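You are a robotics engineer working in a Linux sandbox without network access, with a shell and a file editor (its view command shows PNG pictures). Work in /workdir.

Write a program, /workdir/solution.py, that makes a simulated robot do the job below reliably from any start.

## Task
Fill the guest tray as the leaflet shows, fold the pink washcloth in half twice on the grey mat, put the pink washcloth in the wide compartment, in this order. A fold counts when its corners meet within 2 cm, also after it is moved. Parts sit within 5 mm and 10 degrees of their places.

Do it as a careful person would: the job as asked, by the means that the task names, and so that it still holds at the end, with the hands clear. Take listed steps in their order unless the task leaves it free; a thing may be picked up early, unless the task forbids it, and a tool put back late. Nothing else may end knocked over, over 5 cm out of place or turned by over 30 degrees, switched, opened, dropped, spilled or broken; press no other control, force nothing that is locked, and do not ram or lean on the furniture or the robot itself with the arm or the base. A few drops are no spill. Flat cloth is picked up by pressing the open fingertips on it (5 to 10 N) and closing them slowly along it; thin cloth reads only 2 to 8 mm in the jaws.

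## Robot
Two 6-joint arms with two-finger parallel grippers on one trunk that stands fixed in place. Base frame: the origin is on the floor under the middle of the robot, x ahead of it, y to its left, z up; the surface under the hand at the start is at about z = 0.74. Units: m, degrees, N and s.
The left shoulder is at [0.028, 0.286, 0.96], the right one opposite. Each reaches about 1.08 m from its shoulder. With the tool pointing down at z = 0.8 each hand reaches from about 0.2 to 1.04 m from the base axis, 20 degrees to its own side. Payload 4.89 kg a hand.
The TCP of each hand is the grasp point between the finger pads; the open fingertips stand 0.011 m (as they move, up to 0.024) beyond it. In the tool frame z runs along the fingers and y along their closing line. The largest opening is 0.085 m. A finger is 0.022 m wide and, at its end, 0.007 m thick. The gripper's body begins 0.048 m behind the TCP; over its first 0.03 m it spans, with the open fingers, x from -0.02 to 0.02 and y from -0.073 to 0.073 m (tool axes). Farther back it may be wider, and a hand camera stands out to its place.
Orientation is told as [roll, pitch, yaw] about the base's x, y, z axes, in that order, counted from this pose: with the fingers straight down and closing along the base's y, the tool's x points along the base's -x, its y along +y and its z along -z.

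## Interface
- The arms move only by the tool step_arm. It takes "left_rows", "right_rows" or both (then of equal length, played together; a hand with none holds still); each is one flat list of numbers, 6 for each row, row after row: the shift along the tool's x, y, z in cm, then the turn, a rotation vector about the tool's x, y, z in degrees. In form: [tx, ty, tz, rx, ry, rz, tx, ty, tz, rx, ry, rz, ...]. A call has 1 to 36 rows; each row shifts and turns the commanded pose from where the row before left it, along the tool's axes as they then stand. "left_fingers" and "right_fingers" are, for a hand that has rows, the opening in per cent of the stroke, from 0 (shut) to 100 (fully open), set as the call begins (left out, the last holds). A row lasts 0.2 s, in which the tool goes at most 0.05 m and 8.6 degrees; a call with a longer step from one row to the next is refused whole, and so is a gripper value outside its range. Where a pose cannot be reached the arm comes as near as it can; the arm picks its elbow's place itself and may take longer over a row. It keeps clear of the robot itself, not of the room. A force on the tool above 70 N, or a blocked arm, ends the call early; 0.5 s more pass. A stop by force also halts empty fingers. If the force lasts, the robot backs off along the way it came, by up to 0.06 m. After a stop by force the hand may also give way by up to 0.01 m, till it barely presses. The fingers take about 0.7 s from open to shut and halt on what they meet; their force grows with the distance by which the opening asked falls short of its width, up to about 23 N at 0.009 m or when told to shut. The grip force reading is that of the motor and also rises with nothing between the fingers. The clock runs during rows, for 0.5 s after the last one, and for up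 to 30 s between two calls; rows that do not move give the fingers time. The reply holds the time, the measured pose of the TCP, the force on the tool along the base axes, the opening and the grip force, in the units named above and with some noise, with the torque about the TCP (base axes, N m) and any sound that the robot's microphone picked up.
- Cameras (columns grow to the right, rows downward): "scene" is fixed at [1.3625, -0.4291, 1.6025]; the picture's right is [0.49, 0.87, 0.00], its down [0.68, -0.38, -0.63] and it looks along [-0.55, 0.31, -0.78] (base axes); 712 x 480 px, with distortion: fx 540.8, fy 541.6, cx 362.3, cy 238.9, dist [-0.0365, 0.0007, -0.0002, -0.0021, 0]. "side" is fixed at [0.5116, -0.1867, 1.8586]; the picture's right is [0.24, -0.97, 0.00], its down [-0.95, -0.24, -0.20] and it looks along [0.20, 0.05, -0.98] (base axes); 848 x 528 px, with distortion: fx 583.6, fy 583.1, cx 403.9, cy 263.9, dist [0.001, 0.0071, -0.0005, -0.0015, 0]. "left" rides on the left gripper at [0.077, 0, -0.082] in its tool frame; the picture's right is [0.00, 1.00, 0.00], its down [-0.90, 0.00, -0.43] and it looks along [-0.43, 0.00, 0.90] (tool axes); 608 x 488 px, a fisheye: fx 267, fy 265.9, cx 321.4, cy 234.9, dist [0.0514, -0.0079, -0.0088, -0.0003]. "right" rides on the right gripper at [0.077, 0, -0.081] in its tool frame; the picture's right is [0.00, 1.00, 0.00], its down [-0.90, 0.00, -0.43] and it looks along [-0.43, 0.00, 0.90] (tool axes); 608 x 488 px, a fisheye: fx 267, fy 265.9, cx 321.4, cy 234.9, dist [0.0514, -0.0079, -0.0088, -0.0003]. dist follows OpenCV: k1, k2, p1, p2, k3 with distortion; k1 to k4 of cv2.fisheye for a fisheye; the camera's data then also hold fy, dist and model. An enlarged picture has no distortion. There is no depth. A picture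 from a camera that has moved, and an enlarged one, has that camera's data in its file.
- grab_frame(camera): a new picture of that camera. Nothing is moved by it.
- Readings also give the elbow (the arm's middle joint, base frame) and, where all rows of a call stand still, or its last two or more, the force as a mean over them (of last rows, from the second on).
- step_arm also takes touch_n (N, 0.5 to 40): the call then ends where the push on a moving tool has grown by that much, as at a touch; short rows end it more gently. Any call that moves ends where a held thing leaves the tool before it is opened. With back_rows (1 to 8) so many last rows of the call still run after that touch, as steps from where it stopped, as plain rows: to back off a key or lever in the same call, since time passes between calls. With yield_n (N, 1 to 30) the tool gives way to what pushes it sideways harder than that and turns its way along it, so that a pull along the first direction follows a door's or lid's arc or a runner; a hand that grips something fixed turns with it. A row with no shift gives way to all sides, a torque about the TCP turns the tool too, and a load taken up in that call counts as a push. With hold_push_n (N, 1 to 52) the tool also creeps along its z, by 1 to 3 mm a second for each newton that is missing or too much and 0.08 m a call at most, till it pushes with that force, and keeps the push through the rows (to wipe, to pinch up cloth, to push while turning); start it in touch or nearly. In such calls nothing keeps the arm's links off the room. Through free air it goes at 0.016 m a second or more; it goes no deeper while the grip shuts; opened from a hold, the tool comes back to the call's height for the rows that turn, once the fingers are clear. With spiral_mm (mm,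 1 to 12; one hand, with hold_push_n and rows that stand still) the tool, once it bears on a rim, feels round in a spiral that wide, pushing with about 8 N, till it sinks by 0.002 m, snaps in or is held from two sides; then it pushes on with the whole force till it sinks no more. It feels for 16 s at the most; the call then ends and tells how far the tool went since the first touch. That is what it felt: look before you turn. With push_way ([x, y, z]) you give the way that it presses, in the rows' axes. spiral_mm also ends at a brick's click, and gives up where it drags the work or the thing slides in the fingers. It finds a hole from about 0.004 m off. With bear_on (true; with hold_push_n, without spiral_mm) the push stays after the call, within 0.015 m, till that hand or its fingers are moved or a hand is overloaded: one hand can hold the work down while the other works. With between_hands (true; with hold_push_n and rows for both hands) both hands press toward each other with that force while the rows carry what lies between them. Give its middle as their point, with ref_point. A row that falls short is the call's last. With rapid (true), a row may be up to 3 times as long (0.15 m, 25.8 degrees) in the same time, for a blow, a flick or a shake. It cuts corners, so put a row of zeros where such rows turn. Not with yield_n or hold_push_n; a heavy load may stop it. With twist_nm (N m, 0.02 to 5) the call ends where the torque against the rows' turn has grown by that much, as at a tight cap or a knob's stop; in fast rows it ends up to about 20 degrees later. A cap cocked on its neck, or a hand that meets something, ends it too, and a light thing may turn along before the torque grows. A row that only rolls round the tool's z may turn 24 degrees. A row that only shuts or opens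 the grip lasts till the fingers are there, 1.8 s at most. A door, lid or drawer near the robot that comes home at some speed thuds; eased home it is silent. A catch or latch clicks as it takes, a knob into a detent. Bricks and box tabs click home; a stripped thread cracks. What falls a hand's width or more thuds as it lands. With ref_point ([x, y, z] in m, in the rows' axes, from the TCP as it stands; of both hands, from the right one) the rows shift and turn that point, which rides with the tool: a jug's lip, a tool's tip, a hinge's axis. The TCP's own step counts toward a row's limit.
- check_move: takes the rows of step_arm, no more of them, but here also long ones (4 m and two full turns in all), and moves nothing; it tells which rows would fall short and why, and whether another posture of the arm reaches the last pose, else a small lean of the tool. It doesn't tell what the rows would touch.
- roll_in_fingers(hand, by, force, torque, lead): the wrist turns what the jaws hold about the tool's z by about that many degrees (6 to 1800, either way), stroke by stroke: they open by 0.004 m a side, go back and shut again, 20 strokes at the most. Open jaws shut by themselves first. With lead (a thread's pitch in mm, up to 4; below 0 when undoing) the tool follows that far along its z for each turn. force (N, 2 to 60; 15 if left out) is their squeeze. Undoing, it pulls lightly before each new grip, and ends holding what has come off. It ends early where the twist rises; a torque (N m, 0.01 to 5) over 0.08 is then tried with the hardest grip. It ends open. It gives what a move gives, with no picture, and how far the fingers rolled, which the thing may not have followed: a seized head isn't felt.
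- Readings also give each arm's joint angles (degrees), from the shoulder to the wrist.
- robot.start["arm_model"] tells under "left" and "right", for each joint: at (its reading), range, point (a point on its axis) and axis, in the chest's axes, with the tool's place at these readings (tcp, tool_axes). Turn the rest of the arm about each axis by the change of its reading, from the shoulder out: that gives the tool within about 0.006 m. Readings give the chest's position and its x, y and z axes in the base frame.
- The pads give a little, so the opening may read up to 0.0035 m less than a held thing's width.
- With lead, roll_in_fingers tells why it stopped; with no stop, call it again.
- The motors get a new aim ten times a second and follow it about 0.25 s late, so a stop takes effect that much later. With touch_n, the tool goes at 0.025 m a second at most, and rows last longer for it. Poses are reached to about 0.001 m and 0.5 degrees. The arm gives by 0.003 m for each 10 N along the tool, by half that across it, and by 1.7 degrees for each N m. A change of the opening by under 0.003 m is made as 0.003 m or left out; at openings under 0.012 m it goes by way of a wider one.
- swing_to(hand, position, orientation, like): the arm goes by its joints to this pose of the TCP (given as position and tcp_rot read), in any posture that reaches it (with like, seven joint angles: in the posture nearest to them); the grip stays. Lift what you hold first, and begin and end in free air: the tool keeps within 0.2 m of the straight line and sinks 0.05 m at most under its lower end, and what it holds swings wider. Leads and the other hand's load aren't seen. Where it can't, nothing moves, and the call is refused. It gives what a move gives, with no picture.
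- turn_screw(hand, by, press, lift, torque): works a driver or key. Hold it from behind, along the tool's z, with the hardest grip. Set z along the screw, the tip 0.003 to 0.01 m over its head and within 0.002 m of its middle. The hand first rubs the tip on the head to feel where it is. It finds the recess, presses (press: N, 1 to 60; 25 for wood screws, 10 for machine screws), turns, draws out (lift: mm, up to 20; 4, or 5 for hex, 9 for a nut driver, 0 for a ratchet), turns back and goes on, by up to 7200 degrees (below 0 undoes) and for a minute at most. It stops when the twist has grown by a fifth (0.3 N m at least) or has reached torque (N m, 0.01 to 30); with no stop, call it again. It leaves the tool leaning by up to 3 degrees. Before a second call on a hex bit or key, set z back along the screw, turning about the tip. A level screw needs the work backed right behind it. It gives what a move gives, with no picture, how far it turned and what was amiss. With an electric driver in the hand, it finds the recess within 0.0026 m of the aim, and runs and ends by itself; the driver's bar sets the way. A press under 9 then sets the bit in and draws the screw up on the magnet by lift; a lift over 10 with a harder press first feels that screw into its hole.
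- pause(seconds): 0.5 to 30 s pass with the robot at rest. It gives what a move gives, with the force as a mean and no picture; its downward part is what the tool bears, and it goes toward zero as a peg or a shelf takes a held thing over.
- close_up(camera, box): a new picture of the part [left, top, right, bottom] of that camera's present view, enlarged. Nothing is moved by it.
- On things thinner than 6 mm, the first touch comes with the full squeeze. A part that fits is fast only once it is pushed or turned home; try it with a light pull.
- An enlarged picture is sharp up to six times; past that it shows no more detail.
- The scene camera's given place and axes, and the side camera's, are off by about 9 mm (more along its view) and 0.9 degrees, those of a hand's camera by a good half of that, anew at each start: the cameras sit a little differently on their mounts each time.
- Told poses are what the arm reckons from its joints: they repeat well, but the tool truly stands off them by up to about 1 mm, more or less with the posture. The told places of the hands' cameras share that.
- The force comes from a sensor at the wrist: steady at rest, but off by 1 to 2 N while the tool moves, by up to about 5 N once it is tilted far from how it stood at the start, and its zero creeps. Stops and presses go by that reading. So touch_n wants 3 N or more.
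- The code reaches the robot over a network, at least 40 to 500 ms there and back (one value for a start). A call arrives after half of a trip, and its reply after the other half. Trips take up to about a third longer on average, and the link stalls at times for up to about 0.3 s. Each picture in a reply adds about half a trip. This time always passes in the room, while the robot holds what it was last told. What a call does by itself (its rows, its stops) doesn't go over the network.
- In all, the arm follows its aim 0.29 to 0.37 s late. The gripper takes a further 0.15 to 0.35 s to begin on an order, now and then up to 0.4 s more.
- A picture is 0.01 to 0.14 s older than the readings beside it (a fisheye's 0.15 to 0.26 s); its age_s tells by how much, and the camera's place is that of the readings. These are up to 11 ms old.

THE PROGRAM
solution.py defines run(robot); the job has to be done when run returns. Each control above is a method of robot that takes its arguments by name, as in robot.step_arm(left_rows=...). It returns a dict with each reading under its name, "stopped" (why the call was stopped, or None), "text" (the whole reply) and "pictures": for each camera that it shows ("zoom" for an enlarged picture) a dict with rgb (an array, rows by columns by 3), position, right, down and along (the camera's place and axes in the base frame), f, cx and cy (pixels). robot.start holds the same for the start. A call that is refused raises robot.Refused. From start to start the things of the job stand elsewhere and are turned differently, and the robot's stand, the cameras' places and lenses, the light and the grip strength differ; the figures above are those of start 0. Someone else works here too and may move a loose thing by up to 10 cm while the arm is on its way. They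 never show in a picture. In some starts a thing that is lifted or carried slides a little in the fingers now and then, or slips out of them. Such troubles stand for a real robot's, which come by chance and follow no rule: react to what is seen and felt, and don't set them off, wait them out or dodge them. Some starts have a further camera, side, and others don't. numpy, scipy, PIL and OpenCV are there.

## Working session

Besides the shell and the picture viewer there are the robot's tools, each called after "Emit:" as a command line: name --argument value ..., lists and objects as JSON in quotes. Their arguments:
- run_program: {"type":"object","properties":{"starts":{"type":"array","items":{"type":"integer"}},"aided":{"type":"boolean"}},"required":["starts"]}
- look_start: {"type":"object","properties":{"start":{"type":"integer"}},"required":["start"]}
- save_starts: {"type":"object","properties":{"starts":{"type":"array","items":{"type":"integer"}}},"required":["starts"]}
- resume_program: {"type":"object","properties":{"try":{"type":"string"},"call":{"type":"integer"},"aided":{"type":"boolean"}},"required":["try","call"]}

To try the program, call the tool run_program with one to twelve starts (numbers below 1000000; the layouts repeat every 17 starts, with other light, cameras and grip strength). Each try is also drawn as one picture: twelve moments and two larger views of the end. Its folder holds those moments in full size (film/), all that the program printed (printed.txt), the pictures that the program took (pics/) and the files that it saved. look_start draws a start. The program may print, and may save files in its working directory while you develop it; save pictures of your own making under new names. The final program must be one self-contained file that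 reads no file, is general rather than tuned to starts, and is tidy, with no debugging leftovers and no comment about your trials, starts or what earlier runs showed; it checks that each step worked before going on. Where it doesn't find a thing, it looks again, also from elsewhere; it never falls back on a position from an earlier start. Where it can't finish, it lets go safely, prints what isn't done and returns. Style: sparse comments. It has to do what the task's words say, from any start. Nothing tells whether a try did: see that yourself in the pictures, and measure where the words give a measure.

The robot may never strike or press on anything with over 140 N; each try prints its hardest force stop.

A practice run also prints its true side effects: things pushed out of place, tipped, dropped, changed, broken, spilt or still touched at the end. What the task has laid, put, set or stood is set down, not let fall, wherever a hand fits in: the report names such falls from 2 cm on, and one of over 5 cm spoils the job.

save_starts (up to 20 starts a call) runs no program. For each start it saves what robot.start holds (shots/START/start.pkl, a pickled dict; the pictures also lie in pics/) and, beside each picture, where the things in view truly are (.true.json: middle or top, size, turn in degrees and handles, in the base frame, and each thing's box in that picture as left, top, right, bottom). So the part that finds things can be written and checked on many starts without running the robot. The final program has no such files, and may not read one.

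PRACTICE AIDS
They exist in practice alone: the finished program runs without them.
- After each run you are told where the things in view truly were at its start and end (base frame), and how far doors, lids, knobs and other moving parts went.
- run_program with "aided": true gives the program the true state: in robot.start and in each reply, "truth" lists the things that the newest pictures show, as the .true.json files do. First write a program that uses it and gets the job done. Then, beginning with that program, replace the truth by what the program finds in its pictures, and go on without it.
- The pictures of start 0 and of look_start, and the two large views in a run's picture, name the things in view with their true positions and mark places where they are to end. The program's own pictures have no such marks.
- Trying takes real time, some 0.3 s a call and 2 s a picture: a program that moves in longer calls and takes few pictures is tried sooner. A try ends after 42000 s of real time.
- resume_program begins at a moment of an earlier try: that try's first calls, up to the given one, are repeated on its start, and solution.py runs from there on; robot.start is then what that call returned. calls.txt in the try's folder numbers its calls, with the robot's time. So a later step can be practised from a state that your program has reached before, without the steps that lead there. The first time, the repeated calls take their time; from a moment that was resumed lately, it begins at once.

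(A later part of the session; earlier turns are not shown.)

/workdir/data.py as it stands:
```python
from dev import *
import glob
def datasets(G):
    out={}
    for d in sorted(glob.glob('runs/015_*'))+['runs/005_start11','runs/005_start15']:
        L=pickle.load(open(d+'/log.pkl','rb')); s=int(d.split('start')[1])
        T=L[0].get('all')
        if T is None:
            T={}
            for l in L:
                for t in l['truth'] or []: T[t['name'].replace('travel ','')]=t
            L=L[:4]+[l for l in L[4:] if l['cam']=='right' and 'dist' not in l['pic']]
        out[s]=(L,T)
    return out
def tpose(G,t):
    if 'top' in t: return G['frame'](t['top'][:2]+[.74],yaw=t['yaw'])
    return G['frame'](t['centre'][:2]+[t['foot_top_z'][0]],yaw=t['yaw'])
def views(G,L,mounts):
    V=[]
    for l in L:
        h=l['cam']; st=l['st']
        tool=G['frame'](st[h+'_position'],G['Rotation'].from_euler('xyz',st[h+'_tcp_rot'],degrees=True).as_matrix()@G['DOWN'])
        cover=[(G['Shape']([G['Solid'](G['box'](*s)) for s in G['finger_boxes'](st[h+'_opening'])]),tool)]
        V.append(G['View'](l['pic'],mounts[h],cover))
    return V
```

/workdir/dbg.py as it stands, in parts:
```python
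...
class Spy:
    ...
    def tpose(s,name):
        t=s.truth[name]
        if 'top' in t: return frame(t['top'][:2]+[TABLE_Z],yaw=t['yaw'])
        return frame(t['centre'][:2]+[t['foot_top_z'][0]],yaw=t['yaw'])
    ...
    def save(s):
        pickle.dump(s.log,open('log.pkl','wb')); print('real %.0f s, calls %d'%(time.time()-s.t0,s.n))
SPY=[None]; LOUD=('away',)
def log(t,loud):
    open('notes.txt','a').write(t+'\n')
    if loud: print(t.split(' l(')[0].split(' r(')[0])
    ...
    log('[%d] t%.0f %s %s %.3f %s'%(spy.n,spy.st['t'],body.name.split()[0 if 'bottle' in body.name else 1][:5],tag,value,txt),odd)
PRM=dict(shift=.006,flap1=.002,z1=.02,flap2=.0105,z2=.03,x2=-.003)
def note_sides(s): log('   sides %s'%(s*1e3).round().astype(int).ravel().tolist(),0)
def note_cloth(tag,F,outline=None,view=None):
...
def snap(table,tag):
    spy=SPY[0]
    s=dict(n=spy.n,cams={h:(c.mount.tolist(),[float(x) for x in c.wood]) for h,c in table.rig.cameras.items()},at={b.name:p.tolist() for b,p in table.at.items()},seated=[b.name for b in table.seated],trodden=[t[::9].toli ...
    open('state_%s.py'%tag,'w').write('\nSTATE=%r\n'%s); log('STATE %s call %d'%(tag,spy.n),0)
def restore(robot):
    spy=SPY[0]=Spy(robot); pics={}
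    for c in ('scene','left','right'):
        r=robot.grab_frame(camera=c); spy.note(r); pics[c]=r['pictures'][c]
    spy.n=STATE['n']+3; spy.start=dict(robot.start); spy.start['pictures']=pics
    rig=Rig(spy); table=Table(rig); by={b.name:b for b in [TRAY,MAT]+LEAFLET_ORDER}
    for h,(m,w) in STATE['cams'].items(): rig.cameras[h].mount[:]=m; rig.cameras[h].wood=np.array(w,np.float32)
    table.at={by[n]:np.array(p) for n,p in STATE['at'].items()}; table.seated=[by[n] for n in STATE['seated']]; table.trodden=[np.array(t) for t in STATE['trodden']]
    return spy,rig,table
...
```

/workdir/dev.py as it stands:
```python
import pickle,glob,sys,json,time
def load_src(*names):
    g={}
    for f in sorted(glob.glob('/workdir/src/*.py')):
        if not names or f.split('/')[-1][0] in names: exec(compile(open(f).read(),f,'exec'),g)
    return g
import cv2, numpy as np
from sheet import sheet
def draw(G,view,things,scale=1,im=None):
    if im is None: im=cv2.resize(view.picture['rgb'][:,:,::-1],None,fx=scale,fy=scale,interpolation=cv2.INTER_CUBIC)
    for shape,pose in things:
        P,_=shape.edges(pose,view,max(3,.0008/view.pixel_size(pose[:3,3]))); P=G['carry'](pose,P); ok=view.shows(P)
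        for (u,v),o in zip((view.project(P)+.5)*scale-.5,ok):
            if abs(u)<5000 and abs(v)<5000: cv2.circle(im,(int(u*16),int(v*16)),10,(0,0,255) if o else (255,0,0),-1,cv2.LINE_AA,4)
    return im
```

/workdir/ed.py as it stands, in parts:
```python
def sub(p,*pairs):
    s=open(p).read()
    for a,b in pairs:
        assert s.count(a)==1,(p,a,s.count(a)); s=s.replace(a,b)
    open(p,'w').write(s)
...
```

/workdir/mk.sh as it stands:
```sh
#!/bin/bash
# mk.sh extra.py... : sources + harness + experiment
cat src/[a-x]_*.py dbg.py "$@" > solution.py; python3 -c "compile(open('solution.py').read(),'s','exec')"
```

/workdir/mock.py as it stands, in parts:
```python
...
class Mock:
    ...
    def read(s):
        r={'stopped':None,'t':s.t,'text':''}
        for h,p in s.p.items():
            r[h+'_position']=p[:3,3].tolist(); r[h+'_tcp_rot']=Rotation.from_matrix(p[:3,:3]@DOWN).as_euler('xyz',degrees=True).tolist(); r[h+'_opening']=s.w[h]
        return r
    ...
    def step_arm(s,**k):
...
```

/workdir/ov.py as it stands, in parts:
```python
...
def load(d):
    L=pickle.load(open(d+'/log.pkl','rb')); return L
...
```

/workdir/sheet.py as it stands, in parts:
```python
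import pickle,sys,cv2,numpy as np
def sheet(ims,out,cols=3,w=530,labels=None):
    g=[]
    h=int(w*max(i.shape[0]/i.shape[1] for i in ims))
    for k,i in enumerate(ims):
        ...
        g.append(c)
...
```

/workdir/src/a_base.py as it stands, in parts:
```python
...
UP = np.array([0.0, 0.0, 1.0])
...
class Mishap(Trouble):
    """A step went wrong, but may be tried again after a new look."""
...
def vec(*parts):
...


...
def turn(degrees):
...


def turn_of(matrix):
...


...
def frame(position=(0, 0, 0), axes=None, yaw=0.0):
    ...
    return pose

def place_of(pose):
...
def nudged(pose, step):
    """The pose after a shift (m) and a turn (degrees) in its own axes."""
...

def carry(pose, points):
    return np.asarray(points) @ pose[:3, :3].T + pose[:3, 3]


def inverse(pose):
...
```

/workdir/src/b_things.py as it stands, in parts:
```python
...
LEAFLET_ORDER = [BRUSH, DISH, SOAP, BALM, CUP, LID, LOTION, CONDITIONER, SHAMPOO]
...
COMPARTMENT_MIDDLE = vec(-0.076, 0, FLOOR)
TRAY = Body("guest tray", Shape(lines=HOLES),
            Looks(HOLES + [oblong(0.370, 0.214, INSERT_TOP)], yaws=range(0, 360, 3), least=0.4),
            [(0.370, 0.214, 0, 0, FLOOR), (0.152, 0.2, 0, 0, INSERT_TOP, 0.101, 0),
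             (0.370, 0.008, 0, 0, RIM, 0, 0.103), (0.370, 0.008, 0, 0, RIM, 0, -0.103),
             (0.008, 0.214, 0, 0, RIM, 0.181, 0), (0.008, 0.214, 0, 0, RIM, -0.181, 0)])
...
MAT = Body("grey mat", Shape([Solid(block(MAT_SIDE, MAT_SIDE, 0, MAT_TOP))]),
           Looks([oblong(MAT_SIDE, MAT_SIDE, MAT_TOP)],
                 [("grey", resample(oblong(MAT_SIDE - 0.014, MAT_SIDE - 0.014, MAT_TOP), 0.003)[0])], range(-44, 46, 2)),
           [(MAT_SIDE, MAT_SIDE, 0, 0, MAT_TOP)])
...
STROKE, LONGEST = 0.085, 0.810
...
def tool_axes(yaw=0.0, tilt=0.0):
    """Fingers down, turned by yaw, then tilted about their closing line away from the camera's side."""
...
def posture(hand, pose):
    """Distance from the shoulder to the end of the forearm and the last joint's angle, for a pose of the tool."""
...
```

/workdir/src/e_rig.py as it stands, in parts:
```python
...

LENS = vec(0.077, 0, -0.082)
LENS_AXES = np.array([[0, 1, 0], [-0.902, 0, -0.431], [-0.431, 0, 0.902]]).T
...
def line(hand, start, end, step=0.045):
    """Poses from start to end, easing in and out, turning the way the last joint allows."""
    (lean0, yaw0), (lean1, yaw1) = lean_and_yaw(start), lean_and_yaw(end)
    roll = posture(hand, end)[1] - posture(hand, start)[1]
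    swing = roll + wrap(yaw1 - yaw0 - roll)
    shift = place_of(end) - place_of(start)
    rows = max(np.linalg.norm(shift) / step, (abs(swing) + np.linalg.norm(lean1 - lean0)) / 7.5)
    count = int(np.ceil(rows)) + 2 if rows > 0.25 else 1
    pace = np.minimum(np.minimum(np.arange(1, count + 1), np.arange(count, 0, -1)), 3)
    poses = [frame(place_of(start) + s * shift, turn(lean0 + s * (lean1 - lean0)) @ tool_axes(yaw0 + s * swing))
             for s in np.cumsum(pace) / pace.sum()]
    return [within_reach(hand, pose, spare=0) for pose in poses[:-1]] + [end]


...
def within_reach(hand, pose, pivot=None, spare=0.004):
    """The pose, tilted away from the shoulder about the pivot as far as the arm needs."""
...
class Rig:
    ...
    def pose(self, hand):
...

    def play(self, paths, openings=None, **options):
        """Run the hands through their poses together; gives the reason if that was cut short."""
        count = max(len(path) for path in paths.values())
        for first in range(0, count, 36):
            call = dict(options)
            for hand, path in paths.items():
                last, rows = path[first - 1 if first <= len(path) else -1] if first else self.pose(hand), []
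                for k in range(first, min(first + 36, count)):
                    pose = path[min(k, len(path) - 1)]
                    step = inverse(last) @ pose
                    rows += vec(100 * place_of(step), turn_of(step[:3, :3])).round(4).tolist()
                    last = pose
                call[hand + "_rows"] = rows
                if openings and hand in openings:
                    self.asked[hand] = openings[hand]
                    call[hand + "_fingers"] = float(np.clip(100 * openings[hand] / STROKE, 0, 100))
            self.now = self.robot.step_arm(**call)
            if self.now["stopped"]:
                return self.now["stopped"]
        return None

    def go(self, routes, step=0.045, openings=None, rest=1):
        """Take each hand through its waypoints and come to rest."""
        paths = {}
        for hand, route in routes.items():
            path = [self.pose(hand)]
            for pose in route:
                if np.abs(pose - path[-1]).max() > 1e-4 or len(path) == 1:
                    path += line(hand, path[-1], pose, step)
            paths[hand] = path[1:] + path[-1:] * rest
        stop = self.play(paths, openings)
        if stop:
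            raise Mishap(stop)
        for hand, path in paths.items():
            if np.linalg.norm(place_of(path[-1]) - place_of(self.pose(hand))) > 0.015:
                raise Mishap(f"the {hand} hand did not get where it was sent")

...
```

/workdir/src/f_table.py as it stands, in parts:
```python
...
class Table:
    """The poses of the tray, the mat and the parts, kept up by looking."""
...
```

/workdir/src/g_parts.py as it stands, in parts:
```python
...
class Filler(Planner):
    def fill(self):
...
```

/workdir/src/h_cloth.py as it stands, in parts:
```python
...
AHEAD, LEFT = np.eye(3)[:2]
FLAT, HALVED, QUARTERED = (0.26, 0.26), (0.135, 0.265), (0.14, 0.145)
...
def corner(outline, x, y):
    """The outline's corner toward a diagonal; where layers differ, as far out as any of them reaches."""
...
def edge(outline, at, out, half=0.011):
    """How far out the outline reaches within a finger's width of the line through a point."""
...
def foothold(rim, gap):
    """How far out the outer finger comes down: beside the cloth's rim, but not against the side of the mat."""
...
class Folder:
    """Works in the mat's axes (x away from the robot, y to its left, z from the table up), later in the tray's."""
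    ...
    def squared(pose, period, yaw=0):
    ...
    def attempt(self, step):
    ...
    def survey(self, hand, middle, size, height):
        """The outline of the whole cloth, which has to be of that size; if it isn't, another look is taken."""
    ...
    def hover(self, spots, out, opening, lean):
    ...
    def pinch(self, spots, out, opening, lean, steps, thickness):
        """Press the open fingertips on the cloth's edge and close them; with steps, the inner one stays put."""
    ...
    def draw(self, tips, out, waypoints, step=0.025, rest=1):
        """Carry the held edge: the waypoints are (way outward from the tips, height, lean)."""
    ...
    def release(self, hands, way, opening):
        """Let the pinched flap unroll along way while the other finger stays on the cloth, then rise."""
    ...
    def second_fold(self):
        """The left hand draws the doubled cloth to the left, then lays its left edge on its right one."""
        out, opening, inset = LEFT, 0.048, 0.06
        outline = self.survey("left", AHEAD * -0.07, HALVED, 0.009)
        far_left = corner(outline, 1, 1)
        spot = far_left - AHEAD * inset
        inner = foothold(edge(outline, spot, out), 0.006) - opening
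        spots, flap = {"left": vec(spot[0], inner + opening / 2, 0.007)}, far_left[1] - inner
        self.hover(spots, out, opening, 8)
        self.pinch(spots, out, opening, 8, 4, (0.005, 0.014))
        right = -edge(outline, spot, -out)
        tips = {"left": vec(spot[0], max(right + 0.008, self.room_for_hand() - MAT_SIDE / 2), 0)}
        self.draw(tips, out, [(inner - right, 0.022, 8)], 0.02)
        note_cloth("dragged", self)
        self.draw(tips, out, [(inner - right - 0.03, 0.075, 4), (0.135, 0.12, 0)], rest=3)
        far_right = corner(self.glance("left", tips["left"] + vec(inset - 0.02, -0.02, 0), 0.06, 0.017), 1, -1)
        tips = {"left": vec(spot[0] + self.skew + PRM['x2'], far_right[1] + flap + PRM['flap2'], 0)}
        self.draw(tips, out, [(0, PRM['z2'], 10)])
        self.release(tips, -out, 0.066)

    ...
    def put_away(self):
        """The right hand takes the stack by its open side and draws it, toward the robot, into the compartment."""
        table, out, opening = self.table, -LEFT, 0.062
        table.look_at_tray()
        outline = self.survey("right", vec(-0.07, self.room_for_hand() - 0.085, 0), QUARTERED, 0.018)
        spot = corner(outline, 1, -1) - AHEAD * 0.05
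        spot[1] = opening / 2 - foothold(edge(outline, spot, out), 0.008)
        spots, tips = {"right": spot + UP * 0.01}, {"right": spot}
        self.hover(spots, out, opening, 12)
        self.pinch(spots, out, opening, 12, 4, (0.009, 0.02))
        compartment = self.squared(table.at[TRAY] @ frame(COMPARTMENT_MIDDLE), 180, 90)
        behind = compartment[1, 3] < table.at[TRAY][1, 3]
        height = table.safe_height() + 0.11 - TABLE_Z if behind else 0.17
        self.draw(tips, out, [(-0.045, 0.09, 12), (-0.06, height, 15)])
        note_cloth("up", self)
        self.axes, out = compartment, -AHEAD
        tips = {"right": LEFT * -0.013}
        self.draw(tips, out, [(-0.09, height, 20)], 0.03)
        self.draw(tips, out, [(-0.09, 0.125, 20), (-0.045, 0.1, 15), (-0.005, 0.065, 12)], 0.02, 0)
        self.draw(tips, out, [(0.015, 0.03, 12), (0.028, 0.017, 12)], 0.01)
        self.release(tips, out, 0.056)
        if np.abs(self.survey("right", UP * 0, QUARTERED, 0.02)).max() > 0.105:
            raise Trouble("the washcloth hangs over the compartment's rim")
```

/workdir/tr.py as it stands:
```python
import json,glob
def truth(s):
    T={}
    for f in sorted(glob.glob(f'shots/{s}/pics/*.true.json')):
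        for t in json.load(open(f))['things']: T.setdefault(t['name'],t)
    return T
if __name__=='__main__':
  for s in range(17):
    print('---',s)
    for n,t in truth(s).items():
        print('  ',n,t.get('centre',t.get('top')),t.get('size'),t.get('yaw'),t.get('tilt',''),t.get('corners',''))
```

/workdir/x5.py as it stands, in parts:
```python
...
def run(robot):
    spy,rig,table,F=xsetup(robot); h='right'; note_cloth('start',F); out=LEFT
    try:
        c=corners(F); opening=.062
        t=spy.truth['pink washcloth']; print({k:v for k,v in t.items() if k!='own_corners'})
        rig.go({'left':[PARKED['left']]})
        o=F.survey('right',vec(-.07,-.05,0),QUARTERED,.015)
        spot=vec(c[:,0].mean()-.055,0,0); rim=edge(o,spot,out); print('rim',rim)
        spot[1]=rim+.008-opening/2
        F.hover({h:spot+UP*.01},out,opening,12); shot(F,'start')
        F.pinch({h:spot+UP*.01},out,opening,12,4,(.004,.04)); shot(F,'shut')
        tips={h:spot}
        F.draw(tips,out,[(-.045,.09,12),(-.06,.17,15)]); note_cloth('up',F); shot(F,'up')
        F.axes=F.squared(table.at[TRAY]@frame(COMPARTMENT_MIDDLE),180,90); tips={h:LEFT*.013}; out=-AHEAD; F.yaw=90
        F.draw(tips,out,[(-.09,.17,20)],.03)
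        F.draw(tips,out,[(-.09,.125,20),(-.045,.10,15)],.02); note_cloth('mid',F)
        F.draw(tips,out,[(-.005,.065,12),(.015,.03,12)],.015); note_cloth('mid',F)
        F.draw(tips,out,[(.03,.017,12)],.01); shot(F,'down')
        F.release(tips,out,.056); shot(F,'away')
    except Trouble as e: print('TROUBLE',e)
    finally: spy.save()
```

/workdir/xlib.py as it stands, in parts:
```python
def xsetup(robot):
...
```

```bash
cd /workdir && cat last.sh ov.py | head -40; python3 - <<'E'
import pickle,glob,cv2
from sheet import sheet
ims=[];lab=[]
for r in ['011_start8','012_start8','013_start8','022_start8']:
    try: L=pickle.load(open('runs/%s/log.pkl'%r,'rb'))
    except Exception as e: print(r,e); continue
    print(r,[(i,l['cam'],l['tag']) for i,l in enumerate(L)])
E
python3 -c "
import json
t=json.load(open('/workdir/shots/8/pics/000_scene.true.json')) if __import__('os').path.exists('/workdir/shots/8/pics/000_scene.true.json') else None
print([x for x in (t if isinstance(t,list) else t.get('things',t)) if 'wash' in str(x)][:1])"
```

```text
#!/bin/bash
d=$(ls -dt runs/*/ | head -1); echo $d; python3 sheet.py $d "${1:-all}" ${2:-4} ${3:-400}
# ov.py rundir "idx expr" cols w : overlay noted poses
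from data import *
G=load_src(*'abcde'); globals().update(G)
def load(d):
    L=pickle.load(open(d+'/log.pkl','rb')); return L
def view_of(l):
    c=Camera(); c.mount=l.get('mount',np.zeros(6)).copy(); c.wood=l.get('wood',np.zeros(3))
    return views(G,[l],{l['cam']:c})[0] if l['cam'] in SIDE else View(l['pic'],c)
BY={b.name:b for b in [TRAY,MAT]+LEAFLET_ORDER}
if __name__=='__main__':
    L=load(sys.argv[1])
    if len(sys.argv)<3:
        print(' | '.join('%d %s'%(i,l['tag']+' '+(l['over'][0][0].split()[-1] if 'over' in l else '')) for i,l in enumerate(L))); sys.exit()
    idx=eval(sys.argv[2])
    ims=[draw(G,view_of(L[i]),[(BY[n].shape,p) for n,p in L[i].get('over',[]) if n in BY],1 if L[i]['pic']['rgb'].shape[1]>700 else 2) for i in idx]
    sheet(ims,'v/s.png',int(sys.argv[3]),int(sys.argv[4]),[str(i)+L[i]['tag'] for i in idx])
011_start8 [(0, 'scene', 'shut'), (1, 'right', 'shut'), (2, 'scene', 'up'), (3, 'right', 'up'), (4, 'scene', 'there'), (5, 'scene', 'down'), (6, 'scene', 'away'), (7, 'right', 'away')]
012_start8 [(0, 'scene', 'away'), (1, 'scene', 'shut'), (2, 'right', 'shut'), (3, 'scene', 'up'), (4, 'scene', 'there'), (5, 'scene', 'down'), (6, 'scene', 'away'), (7, 'right', 'away')]
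013_start8 [(0, 'scene', 'down'), (1, 'scene', 'away'), (2, 'right', 'away')]
022_start8 [(0, 'scene', 'down'), (1, 'scene', 'open'), (2, 'scene', 'away')]
[{'name': 'pink washcloth', 'centre': [0.884, 0.182, 0.746], 'corners': [[1.007, 0.316, 0.746], [0.745, 0.312, 0.746], [0.751, 0.053, 0.746], [1.014, 0.056, 0.746]], 'top_z': 0.749, 'own_corners': [[0.745, 0.312, 0.746], [0.751, 0.053, 0.746], [1.014, 0.056, 0.746], [1.007, 0.316, 0.746]], 'lies_open': 1.0, 'box': [393, 253, 559, 389]}]
```

```bash
cd /workdir && python3 - <<'E'
import pickle,glob,cv2
from sheet import sheet
ims=[];lab=[]
for r,ii in [('012_start8',[0,1,2,3]),('022_start8',[0,1,2]),('011_start8',[3])]:
    L=pickle.load(open('runs/%s/log.pkl'%r,'rb'))
    for i in ii: ims.append(L[i]['pic']['rgb'][:,:,::-1]); lab.append(r+L[i]['tag'])
sheet(ims,'v/s.png',4,480,lab)
E
```

```text
(no output)
```

View /workdir/v/s.png

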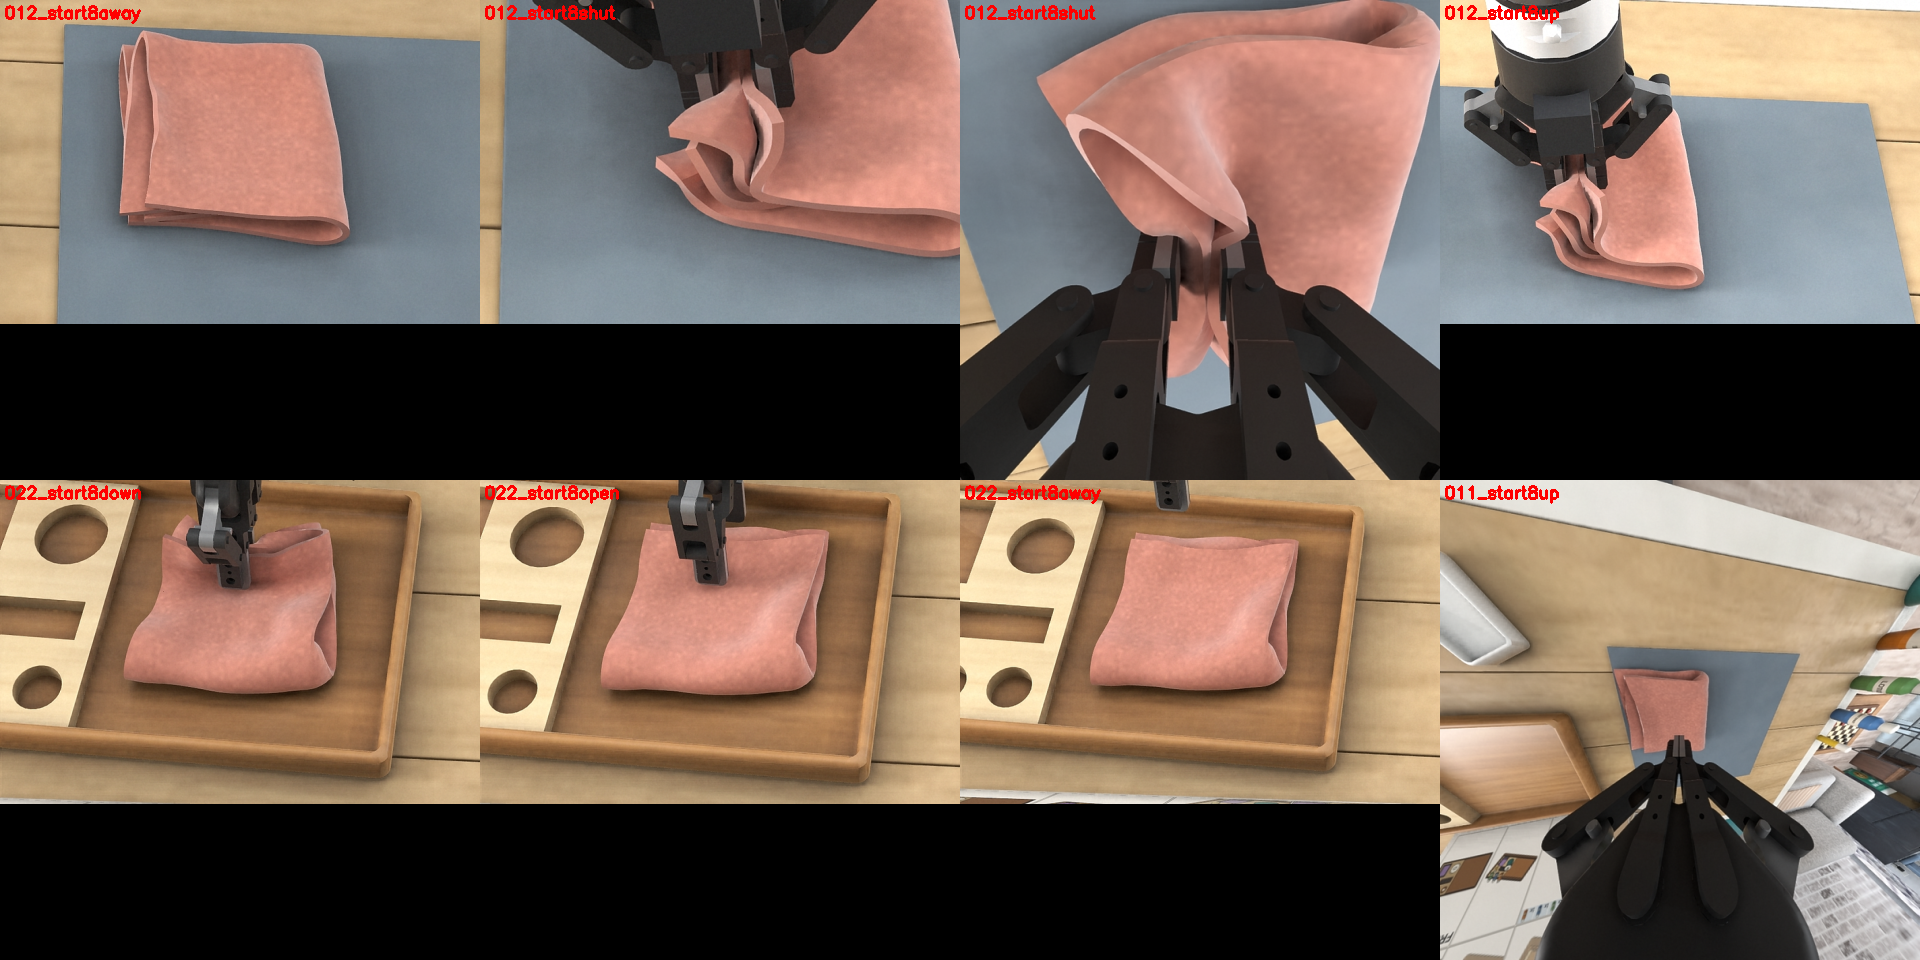

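```bash
cd /workdir && cut -c1-30 runs/023_start44/state_fold2.py; python3 - <<'E'
s=open('x5.py').read()
s=s.replace("spy,rig,table,F=xsetup(robot);","spy,rig,table=restore(robot); F=Folder(rig,table);")
open('x5.py','w').write(s)
E
grep -c trodden runs/023_start44/state_fold2.py; sed -i "s/for t in STATE\['trodden'\]/for t in STATE.get('trodden',[])/" dbg.py; ./mk.sh runs/023_start44/state_fold2.py xlib.py x5.py; grep -n "STATE" runs/023_start44/notes.txt; sed -n 214,218p runs/023_start44/calls.txt
```

```text
STATE={'n': 216, 'cams': {'lef
1
214 350.2 s step_arm
215 352.5 s step_arm
216 352.6 s close_up
217 357.3 s step_arm
218 357.4 s grab_frame
```

Emit:
resume_program --try "023_start44" --call 215 --aided true

```text
start 44: the program crashed; ended at 366 s after 9 calls; force stops 0; side effects: none; picture: runs/026_start44/film.png
truly, at the start (base frame, m): guest tray middle [0.843, -0.342, 0.754], turned 88.0 degrees; travel shampoo bottle middle [0.65, 0.13, 0.781], turned 52.0 degrees; travel conditioner bottle middle [0.863, -0.012, 0.781], turned -127.0 degrees; travel lotion bottle middle [0.81, -0.08, 0.781], turned 118.0 degrees; nail brush middle [0.689, -0.009, 0.754], turned 6.0 degrees; lip balm middle [0.678, 0.304, 0.768], turned -77.0 degrees; rinsing cup middle [0.939, -0.09, 0.778], turned 139.0 degrees; soap dish middle [0.675, -0.087, 0.751], turned 15.0 degrees; guest soap middle [0.678, -0.205, 0.751], turned -70.0 degrees; cup lid middle [0.673, -0.333, 0.753], turned -33.0 degrees; pink washcloth middle [0.894, 0.201, 0.746], its own corners [[0.749, 0.325, 0.746], [0.767, 0.066, 0.746], [1.029, 0.081, 0.746], [1.011, 0.34, 0.746]], 100% lying open; grey mat top [0.885, 0.195, 0.743], turned -90.0 degrees; wide compartment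 top [0.841, -0.418, 0.746], turned 88.0 degrees
truly, at the end (base frame, m): guest tray middle [0.843, -0.342, 0.754], turned 88.0 degrees; travel shampoo bottle middle [0.775, -0.288, 0.787], turned 66.0 degrees; travel conditioner bottle middle [0.776, -0.239, 0.787], turned -84.0 degrees; travel lotion bottle middle [0.778, -0.191, 0.787], turned 117.0 degrees; nail brush middle [0.828, -0.263, 0.76], turned -92.0 degrees; lip balm middle [0.83, -0.191, 0.774], turned -109.0 degrees; rinsing cup middle [0.897, -0.281, 0.784], turned 122.0 degrees; soap dish middle [0.9, -0.206, 0.757], turned 88.0 degrees; guest soap middle [0.899, -0.205, 0.769], turned -92.0 degrees; cup lid middle [0.898, -0.281, 0.828], turned -34.0 degrees; pink washcloth middle [0.814, 0.131, 0.755], its own corners [[0.873, 0.064, 0.76], [0.88, 0.066, 0.756], [0.877, 0.074, 0.746], [0.865, 0.069, 0.766]], 27% lying open; grey mat top [0.885, 0.195, 0.743], turned -90.0 degrees; wide compartment top [0.841, -0.418, 0.746], turned 88.0 degrees
[219] t352 start (-12 -131 20) (-5 -129 16) (-8 -121 6) (-20 -126 26) top 38 SPREAD 15
{'name': 'pink washcloth', 'centre': [0.814, 0.131, 0.755], 'corners': [[0.883, 0.193, 0.765], [0.752, 0.192, 0.76], [0.751, 0.066, 0.756], [0.88, 0.066, 0.756]], 'top_z': 0.778, 'lies_open': 0.27}
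rim 0.0025239370490720836
real 27 s, calls 224
Traceback (most recent call last):
  File "solution.py", line 1649, in run
    F.pinch({h:spot+UP*.01},out,opening,12,4,(.004,.04)); shot(F,'shut')
    ~~~~~~~^^^^^^^^^^^^^^^^^^^^^^^^^^^^^^^^^^^^^^^^^^^^^
  File "solution.py", line 1418, in pinch
    rig.go({hand: [shifted(tool, UP * 0.03), tool @ frame(-UP * 0.004 - UP * 0.001 * lean)]
    ~~~~~~^^^^^^^^^^^^^^^^^^^^^^^^^^^^^^^^^^^^^^^^^^^^^^^^^^^^^^^^^^^^^^^^^^^^^^^^^^^^^^^^^
  File "solution.py", line 740, in go
    stop = self.play(paths, openings)
  File "solution.py", line 726, in play
    self.now = self.robot.step_arm(**call)
               ~~~~~~~~~~~~~~~~~~~^^^^^^^^
  File "solution.py", line 1542, in f
    r=getattr(s.r,name)(**kw); s.note(r); s.n+=1
Refused: row 6 steps farther than a row can; nothing moved
```

```bash
cd /workdir; python3 - <<'E'
from data import *
G=load_src(*'abcdefgh'); globals().update(G)
ax=frame((0.885,0.195,.74))
for y,out in ((-.02,LEFT),(-.10,-LEFT)):
  for tilt in (0,10,20,24):
    p=ax@frame((-.06,y,.01),turn(out*tilt*(-1 if out[1]>0 else 1))@turn(np.cross(UP,out)*12)@tool_axes(0))@frame(-UP*.02)
    print(y,tilt,round(posture('right',p)[0],3),end=' | ')
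  print()
E
for d in runs/023_start36 runs/023_start44 runs/024_start37 runs/024_start38 runs/024_start39 runs/025*; do echo == $d; grep -E " glance " $d/notes.txt | tail -4 | head -2 | cut -d' ' -f4- ; done
```

```text
-0.02 0 0.897 | -0.02 10 0.862 | -0.02 20 0.83 | -0.02 24 0.819 | 
-0.1 0 0.784 | -0.1 10 0.748 | -0.1 20 0.716 | -0.1 24 0.705 | 
== runs/023_start36
(-4 125 16) (-15 -132 20) (-8 -123 6) (-11 137 6) top 20 est (-134 131) (-137 -134) (-9 -134) (-2 135)
(-3 11 150) (-14 -130 19) (-7 -121 6) (-33 45 119) top 150 est (-82 -84) (-82 -125) (-13 -129) (-13 -83)
== runs/023_start44
(-5 126 17) (-7 -131 19) (-9 -123 6) (-12 136 6) top 20 est (-135 131) (-133 -132) (-3 -133) (-3 134)
(-11 34 143) (-6 -129 19) (-8 -121 6) (-38 47 122) top 143 est (-83 -81) (-83 -124) (-6 -129) (-8 -82)
== runs/024_start37
(-7 127 16) (-11 -129 19) (-8 -124 6) (-13 136 6) top 21 est (-134 133) (-135 -132) (-7 -131) (-3 134)
(-12 38 131) (-11 -128 19) (-7 -123 6) (-36 49 120) top 144 est (-83 -81) (-83 -123) (-9 -128) (-12 -81)
== runs/024_start38
(-10 130 16) (-11 -128 20) (-8 -124 6) (-12 135 6) top 20 est (-137 132) (-137 -132) (-7 -130) (-8 133)
(-14 31 138) (-10 -125 19) (-7 -122 6) (-25 38 133) top 143 est (-88 -81) (-88 -123) (-10 -125) (-12 -81)
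== runs/024_start39
(-9 126 17) (-18 -128 19) (-9 -126 6) (-13 133 6) top 20 est (-137 130) (-139 -133) (-12 -130) (-7 129)
(-13 32 136) (-17 -125 19) (-8 -123 6) (-23 37 129) top 143 est (-87 -81) (-87 -122) (-15 -124) (-15 -81)
== runs/025_start51
(-6 126 16) (-12 -131 19) (-9 -125 6) (-12 135 6) top 20 est (-135 131) (-136 -133) (-7 -133) (-4 132)
(-12 38 129) (-12 -128 19) (-9 -122 6) (-31 49 126) top 143 est (-84 -81) (-84 -124) (-11 -129) (-13 -82)
```

```bash
cd /workdir && cat ed.py && cat mock.py | head -70 && python3 - <<'E'
from ed import *
s=open('src/e_rig.py').read()
a=s.index("    def play(self"); b=s.index("    def go(self")
s=s[:a]+'''    def play(self, paths, openings=None, **options):
        """Run the hands through their poses together; gives the reason if that was cut short."""
        rows, last = {hand: [] for hand in paths}, {hand: self.pose(hand) for hand in paths}
        for k in range(max(map(len, paths.values()))):
            steps = {hand: step_between(last[hand], path[min(k, len(path) - 1)]) for hand, path in paths.items()}
            pieces = 1 + int(max(np.linalg.norm(step.reshape(2, 3) / ROW_LIMITS, axis=1).max() for step in steps.values()))
            for hand, step in steps.items():
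                poses = [nudged(last[hand], step * piece / pieces) for piece in range(pieces + 1)]
                rows[hand] += [step_between(*pair) * [100, 100, 100, 1, 1, 1] for pair in zip(poses, poses[1:])]
                last[hand] = poses[-1]
        self.asked.update(openings or {})
        options.update({hand + "_fingers": float(np.clip(100 * opening / STROKE, 0, 100))
                        for hand, opening in (openings or {}).items()})
        for first in range(0, max(map(len, rows.values())), 36):
            call = {hand + "_rows": np.ravel(rows[hand][first:first + 36]).round(4).tolist() for hand in paths}
            try:
                self.now = self.robot.step_arm(**call, **options)
            except self.robot.Refused as refusal:
                raise Mishap(f"a move was refused: {refusal}") from None
            if self.now["stopped"]:
                return self.now["stopped"]
        return None

'''+s[b:]
s=s.replace("LENS = vec(","ROW_LIMITS = np.array([[0.049], [8.4]])\nLENS = vec(",1)
s=s.replace("    return [within_reach(hand, pose, spare=0) for pose in poses[:-1]] + [end]","    return [within_reach(hand, pose, spare=0) for pose in poses[:-1]] + [end]")
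open('src/e_rig.py','w').write(s)
sub('src/a_base.py',('''def carry(pose, points):''','''def step_between(start, end):
    step = inverse(start) @ end
    return vec(place_of(step), turn_of(step[:3, :3]))


def carry(pose, points):'''))
sub('src/h_cloth.py',
('''        far_left = corner(outline, 1, 1)
        spot = far_left - AHEAD * inset
        inner = foothold(edge(outline, spot, out), 0.006) - opening
        spots, flap = {"left": vec(spot[0], inner + opening / 2, 0.007)}, far_left[1] - inner
''','''        far_left = corner(outline, 1, 1)
        overhang = np.clip(far_left[1] - corner(outline, 1, -1)[1] - FLAT[1], 0, 0.015)
        spot = far_left - AHEAD * inset
        rim = edge(outline, spot, out)
        inner = foothold(rim, 0.006) - opening
        spots, flap = {"left": vec(spot[0], inner + opening / 2, 0.007)}, rim - inner
'''),
("far_right[1] + flap + PRM['flap2']","far_right[1] + overhang + flap + PRM['flap2']"),
("table, out, opening = self.table, -LEFT, 0.062\n","table, out, opening = self.table, -LEFT, PRM['open3']\n"),
('''        self.draw(tips, out, [(0.015, 0.03, 12), (0.028, 0.017, 12)], 0.01)
        self.release(tips, out, 0.056)''','''        self.draw(tips, out, [(0.015, PRM['z3'] * 0.7 + 0.018, 12), (0.028, PRM['z3'], 12)], 0.01)
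        self.release(tips, out, opening - 0.006)'''))
sub('dbg.py',("PRM=dict(shift=.006,flap1=.002,z1=.02,flap2=.0105,z2=.03,x2=-.003)","PRM=dict(shift=.006,flap1=.002,z1=.02,flap2=.009,z2=.03,x2=-.006,open3=.062,z3=.017)"))
E
cat > f3.py <<'E'

LOUD=()
VARIANTS=[(.062,.032),(.054,.032),(.062,.045),(.054,.017),(.054,.045),(.062,.017)]
def again(F):
    out,opening,h=-AHEAD,PRM['open3'],'right'
    F.axes=F.squared(F.table.at[TRAY]@frame(COMPARTMENT_MIDDLE),180,90)
    outline=F.survey(h,UP*0,QUARTERED,.02)
    spot=corner(outline,-1,-1)+LEFT*.05
    spot[0]=opening/2-min(edge(outline,spot,out)+.008,.086)
    spots,tips={h:spot+UP*.013},{h:spot}
    F.hover(spots,out,opening,12); F.pinch(spots,out,opening,12,4,(.006,.02))
    F.draw(tips,out,[(-.045,.09,12),(-.06,.17,15)]); note_cloth('up',F)
    tips={h:LEFT*-.013}
    F.draw(tips,out,[(-.09,.17,20)],.03)
    F.draw(tips,out,[(-.09,.125,20),(-.045,.1,15),(-.005,.065,12)],.02,0)
    F.draw(tips,out,[(.015,PRM['z3']*.7+.018,12),(.028,PRM['z3'],12)],.01)
    F.release(tips,out,opening-.006); F.survey(h,UP*0,QUARTERED,.02)
def pick(k):
    PRM['open3'],PRM['z3']=VARIANTS[k%6]; log('VARIANT %s'%(VARIANTS[k%6],),0)
def run(robot):
    spy=SPY[0]=Spy(robot); rig=Rig(spy); table=Table(rig); k=int(round(robot.start['left_position'][0]*1e4+robot.start['pictures']['left']['f']*10))
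    try:
        table.survey(); print('survey',spy.n,spy.st['t'],[b.name for b in LEAFLET_ORDER if b not in table.at], 'mat err',((table.at[MAT]-spy.tpose('grey mat'))[:2,3]*1e3).round(1)); snap(table,'survey')
        Filler(rig,table).fill(); snap(table,'filled')
        F=Folder(rig,table); F.attempt(F.first_fold); snap(table,'fold1'); F.attempt(F.second_fold); snap(table,'fold2'); pick(k%5); F.attempt(F.put_away); snap(table,'done')
        for j in (1,2,3): pick(k%5+j); again(F)
    except Trouble as e: print('TROUBLE',e)
    finally: spy.save()
E
./mk.sh f3.py
```

```text
def sub(p,*pairs):
    s=open(p).read()
    for a,b in pairs:
        assert s.count(a)==1,(p,a,s.count(a)); s=s.replace(a,b)
    open(p,'w').write(s)
def between(p,a,b):
    s=open(p).read(); i=s.index(a); return s[i:s.index(b,i) if b else None]
from data import *
from tr import truth
G=load_src(); globals().update(G)
G['PRM']=dict(shift=.009,flap1=.001,z1=.02,flap2=.009,z2=.03,x2=-.002); G['note_sides']=lambda s:0; G['measures']=lambda *a:True; G['note']=lambda *a:0
class Mock:
    def __init__(s):
        s.p={'left':frame((.66,.14,1.0),tool_axes()),'right':frame((.66,-.45,1.04),tool_axes())}; s.w={'left':.085,'right':.085}; s.t=0; s.n=0; s.start=s.read(); s.width=0; s.bad={}; s.phase=''; s.table=None
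    def read(s):
        r={'stopped':None,'t':s.t,'text':''}
        for h,p in s.p.items():
            r[h+'_position']=p[:3,3].tolist(); r[h+'_tcp_rot']=Rotation.from_matrix(p[:3,:3]@DOWN).as_euler('xyz',degrees=True).tolist(); r[h+'_opening']=s.w[h]
        return r
    def flag(s,k,v): s.bad[s.phase+' '+k]=max(s.bad.get(s.phase+' '+k,-9),float(round(v,3)))
    def step_arm(s,**k):
        s.n+=1; n=0; tr={}
        for h in SIDE:
            if h+'_rows' not in k: continue
            rows=np.array(k[h+'_rows']).reshape(-1,6); n=len(rows); assert 1<=n<=36; tr[h]=[]
            if h+'_fingers' in k:
                w=k[h+'_fingers']/100*STROKE; s.w[h]=max(w,s.width) if w<s.w[h] else w
            for r in rows:
                assert np.linalg.norm(r[:3])<=5 and np.linalg.norm(r[3:])<=8.6,r
                s.p[h]=nudged(s.p[h],vec(r[:3]/100,r[3:])); tr[h].append(s.p[h]); sp,ro=posture(h,s.p[h])
                if sp>LONGEST+.002: s.flag(h+' span@%d'%s.n,sp)
                if abs(ro)>168: s.flag(h+' roll',abs(ro))
                if s.table and s.phase in('fold1','fold2','away'):
                    c=s.table.clearance(carry(s.p[h],hand_skin(round(s.w[h],3))),MAT)
                    if c<.012: s.flag(h+' near',-c)
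        for a,b in zip(*[tr.get(h,[s.p[h]]*n) for h in SIDE]):
            d=min(np.linalg.norm(carry(a,-UP*z)-carry(b,-UP*y)) for z in(0,.1,.24) for y in (0,.1,.24))
            if d<.2: s.flag('hands',-d)
        s.t+=.2*n+.8; return s.read()
def one(seed,verbose=False):
    T={k.replace('travel ',''):v for k,v in truth(seed).items()}
    m=Mock(); rig=Rig(m); tb=m.table=Table(rig)
    tb.at={b:tpose(G,T[b.name]) for b in [TRAY,MAT]+LEAFLET_ORDER}
    rig.look=lambda *a:None; tb.review=lambda *a:LEAFLET_ORDER; tb.refind_tray=lambda *a,**k:tb.at[TRAY]; tb.sees_seated=lambda h,p:tb.seated.append(p); G['best_fit']=lambda sh,p,*a:Fit(1,p); tb.examine=lambda p:0
    G['fit']=lambda sh,p,*a,**k:(p,.9)
    F=Filler(rig,tb); ap=F.approach
    def approach(part):
        m.width=0; g=ap(part); m.width=g.hold.width; m.phase=part.name; return g
    F.approach=approach; F.fill(); t1=m.t
    C=Folder(rig,tb); c=carry(inverse(C.axes),T['pink washcloth']['own_corners'])*[1,1,0]; st={}
    def poly(c): return resample(np.array(c,float),.001)[0]
    def outline(view,middle,half,height):
        if m.phase=='fold1': return poly(c) if half>.1 or middle[0]<-.08 else poly(oblong(.1,.26,0,0,-.058,.008))
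        if m.phase=='fold2': return poly(oblong(.135,.268,0,0,-.075,.004)) if half>.1 else poly(oblong(.135,.1,0,0,-.075,max(-.12,C.room_for_hand()-.154)+.05))
        if C.axes is not C.mat: return poly(oblong(.135,.135,0))
        return poly(oblong(.135,.135,0,0,-.075,max(-.12,C.room_for_hand()-.154)+.067))
    C.outline=outline
    def nc(tag,F,*a):
        if verbose or tag in('shut',): st[m.phase+tag]=' '.join('%s%.0f'%(h[0],180-lean_of(rig.pose(h))) for h in SIDE if F.tip(h)[2]<.1)
    G['note_cloth']=nc
    mg=C.room_for_hand()
    for m.phase,m.width,f in (('fold1',.0046,C.first_fold),('fold2',.008,C.second_fold),('away',.013,C.put_away)): f()
    print(seed,'t %.0f %.0f n %d margin %.3f'%(t1,m.t,m.n,mg),st,m.bad)
if __name__=='__main__':
  for s in (eval(sys.argv[1]) if len(sys.argv)>1 else range(17)): one(s)
```

```bash
cd /workdir && sed -i "s/G\['PRM'\]=dict(shift=.009,flap1=.001,z1=.02,flap2=.009,z2=.03,x2=-.002)/G['PRM']=dict(shift=.006,flap1=.002,z1=.02,flap2=.009,z2=.03,x2=-.006,open3=.062,z3=.032)/; s/^class Mock:/class Mock:\n    Refused=KeyError/" mock.py && timeout 500 python3 mock.py "[1,4,10,12]" | cut -c1-330
```

```text
1 t 243 353 n 163 margin 0.030 {'fold1shut': 'l4 r4', 'fold2shut': 'l8', 'awayshut': 'r12'} {'away right near': -0.009}
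4 t 265 375 n 176 margin 0.030 {'fold1shut': 'l4 r4', 'fold2shut': 'l8', 'awayshut': 'r12'} {'away right near': -0.009}
10 t 234 345 n 163 margin 0.030 {'fold1shut': 'l4 r4', 'fold2shut': 'l8', 'awayshut': 'r12'} {'away right near': -0.009}
12 t 233 344 n 163 margin 0.030 {'fold1shut': 'l4 r4', 'fold2shut': 'l8', 'awayshut': 'r13'} {'away right near': -0.009}
```

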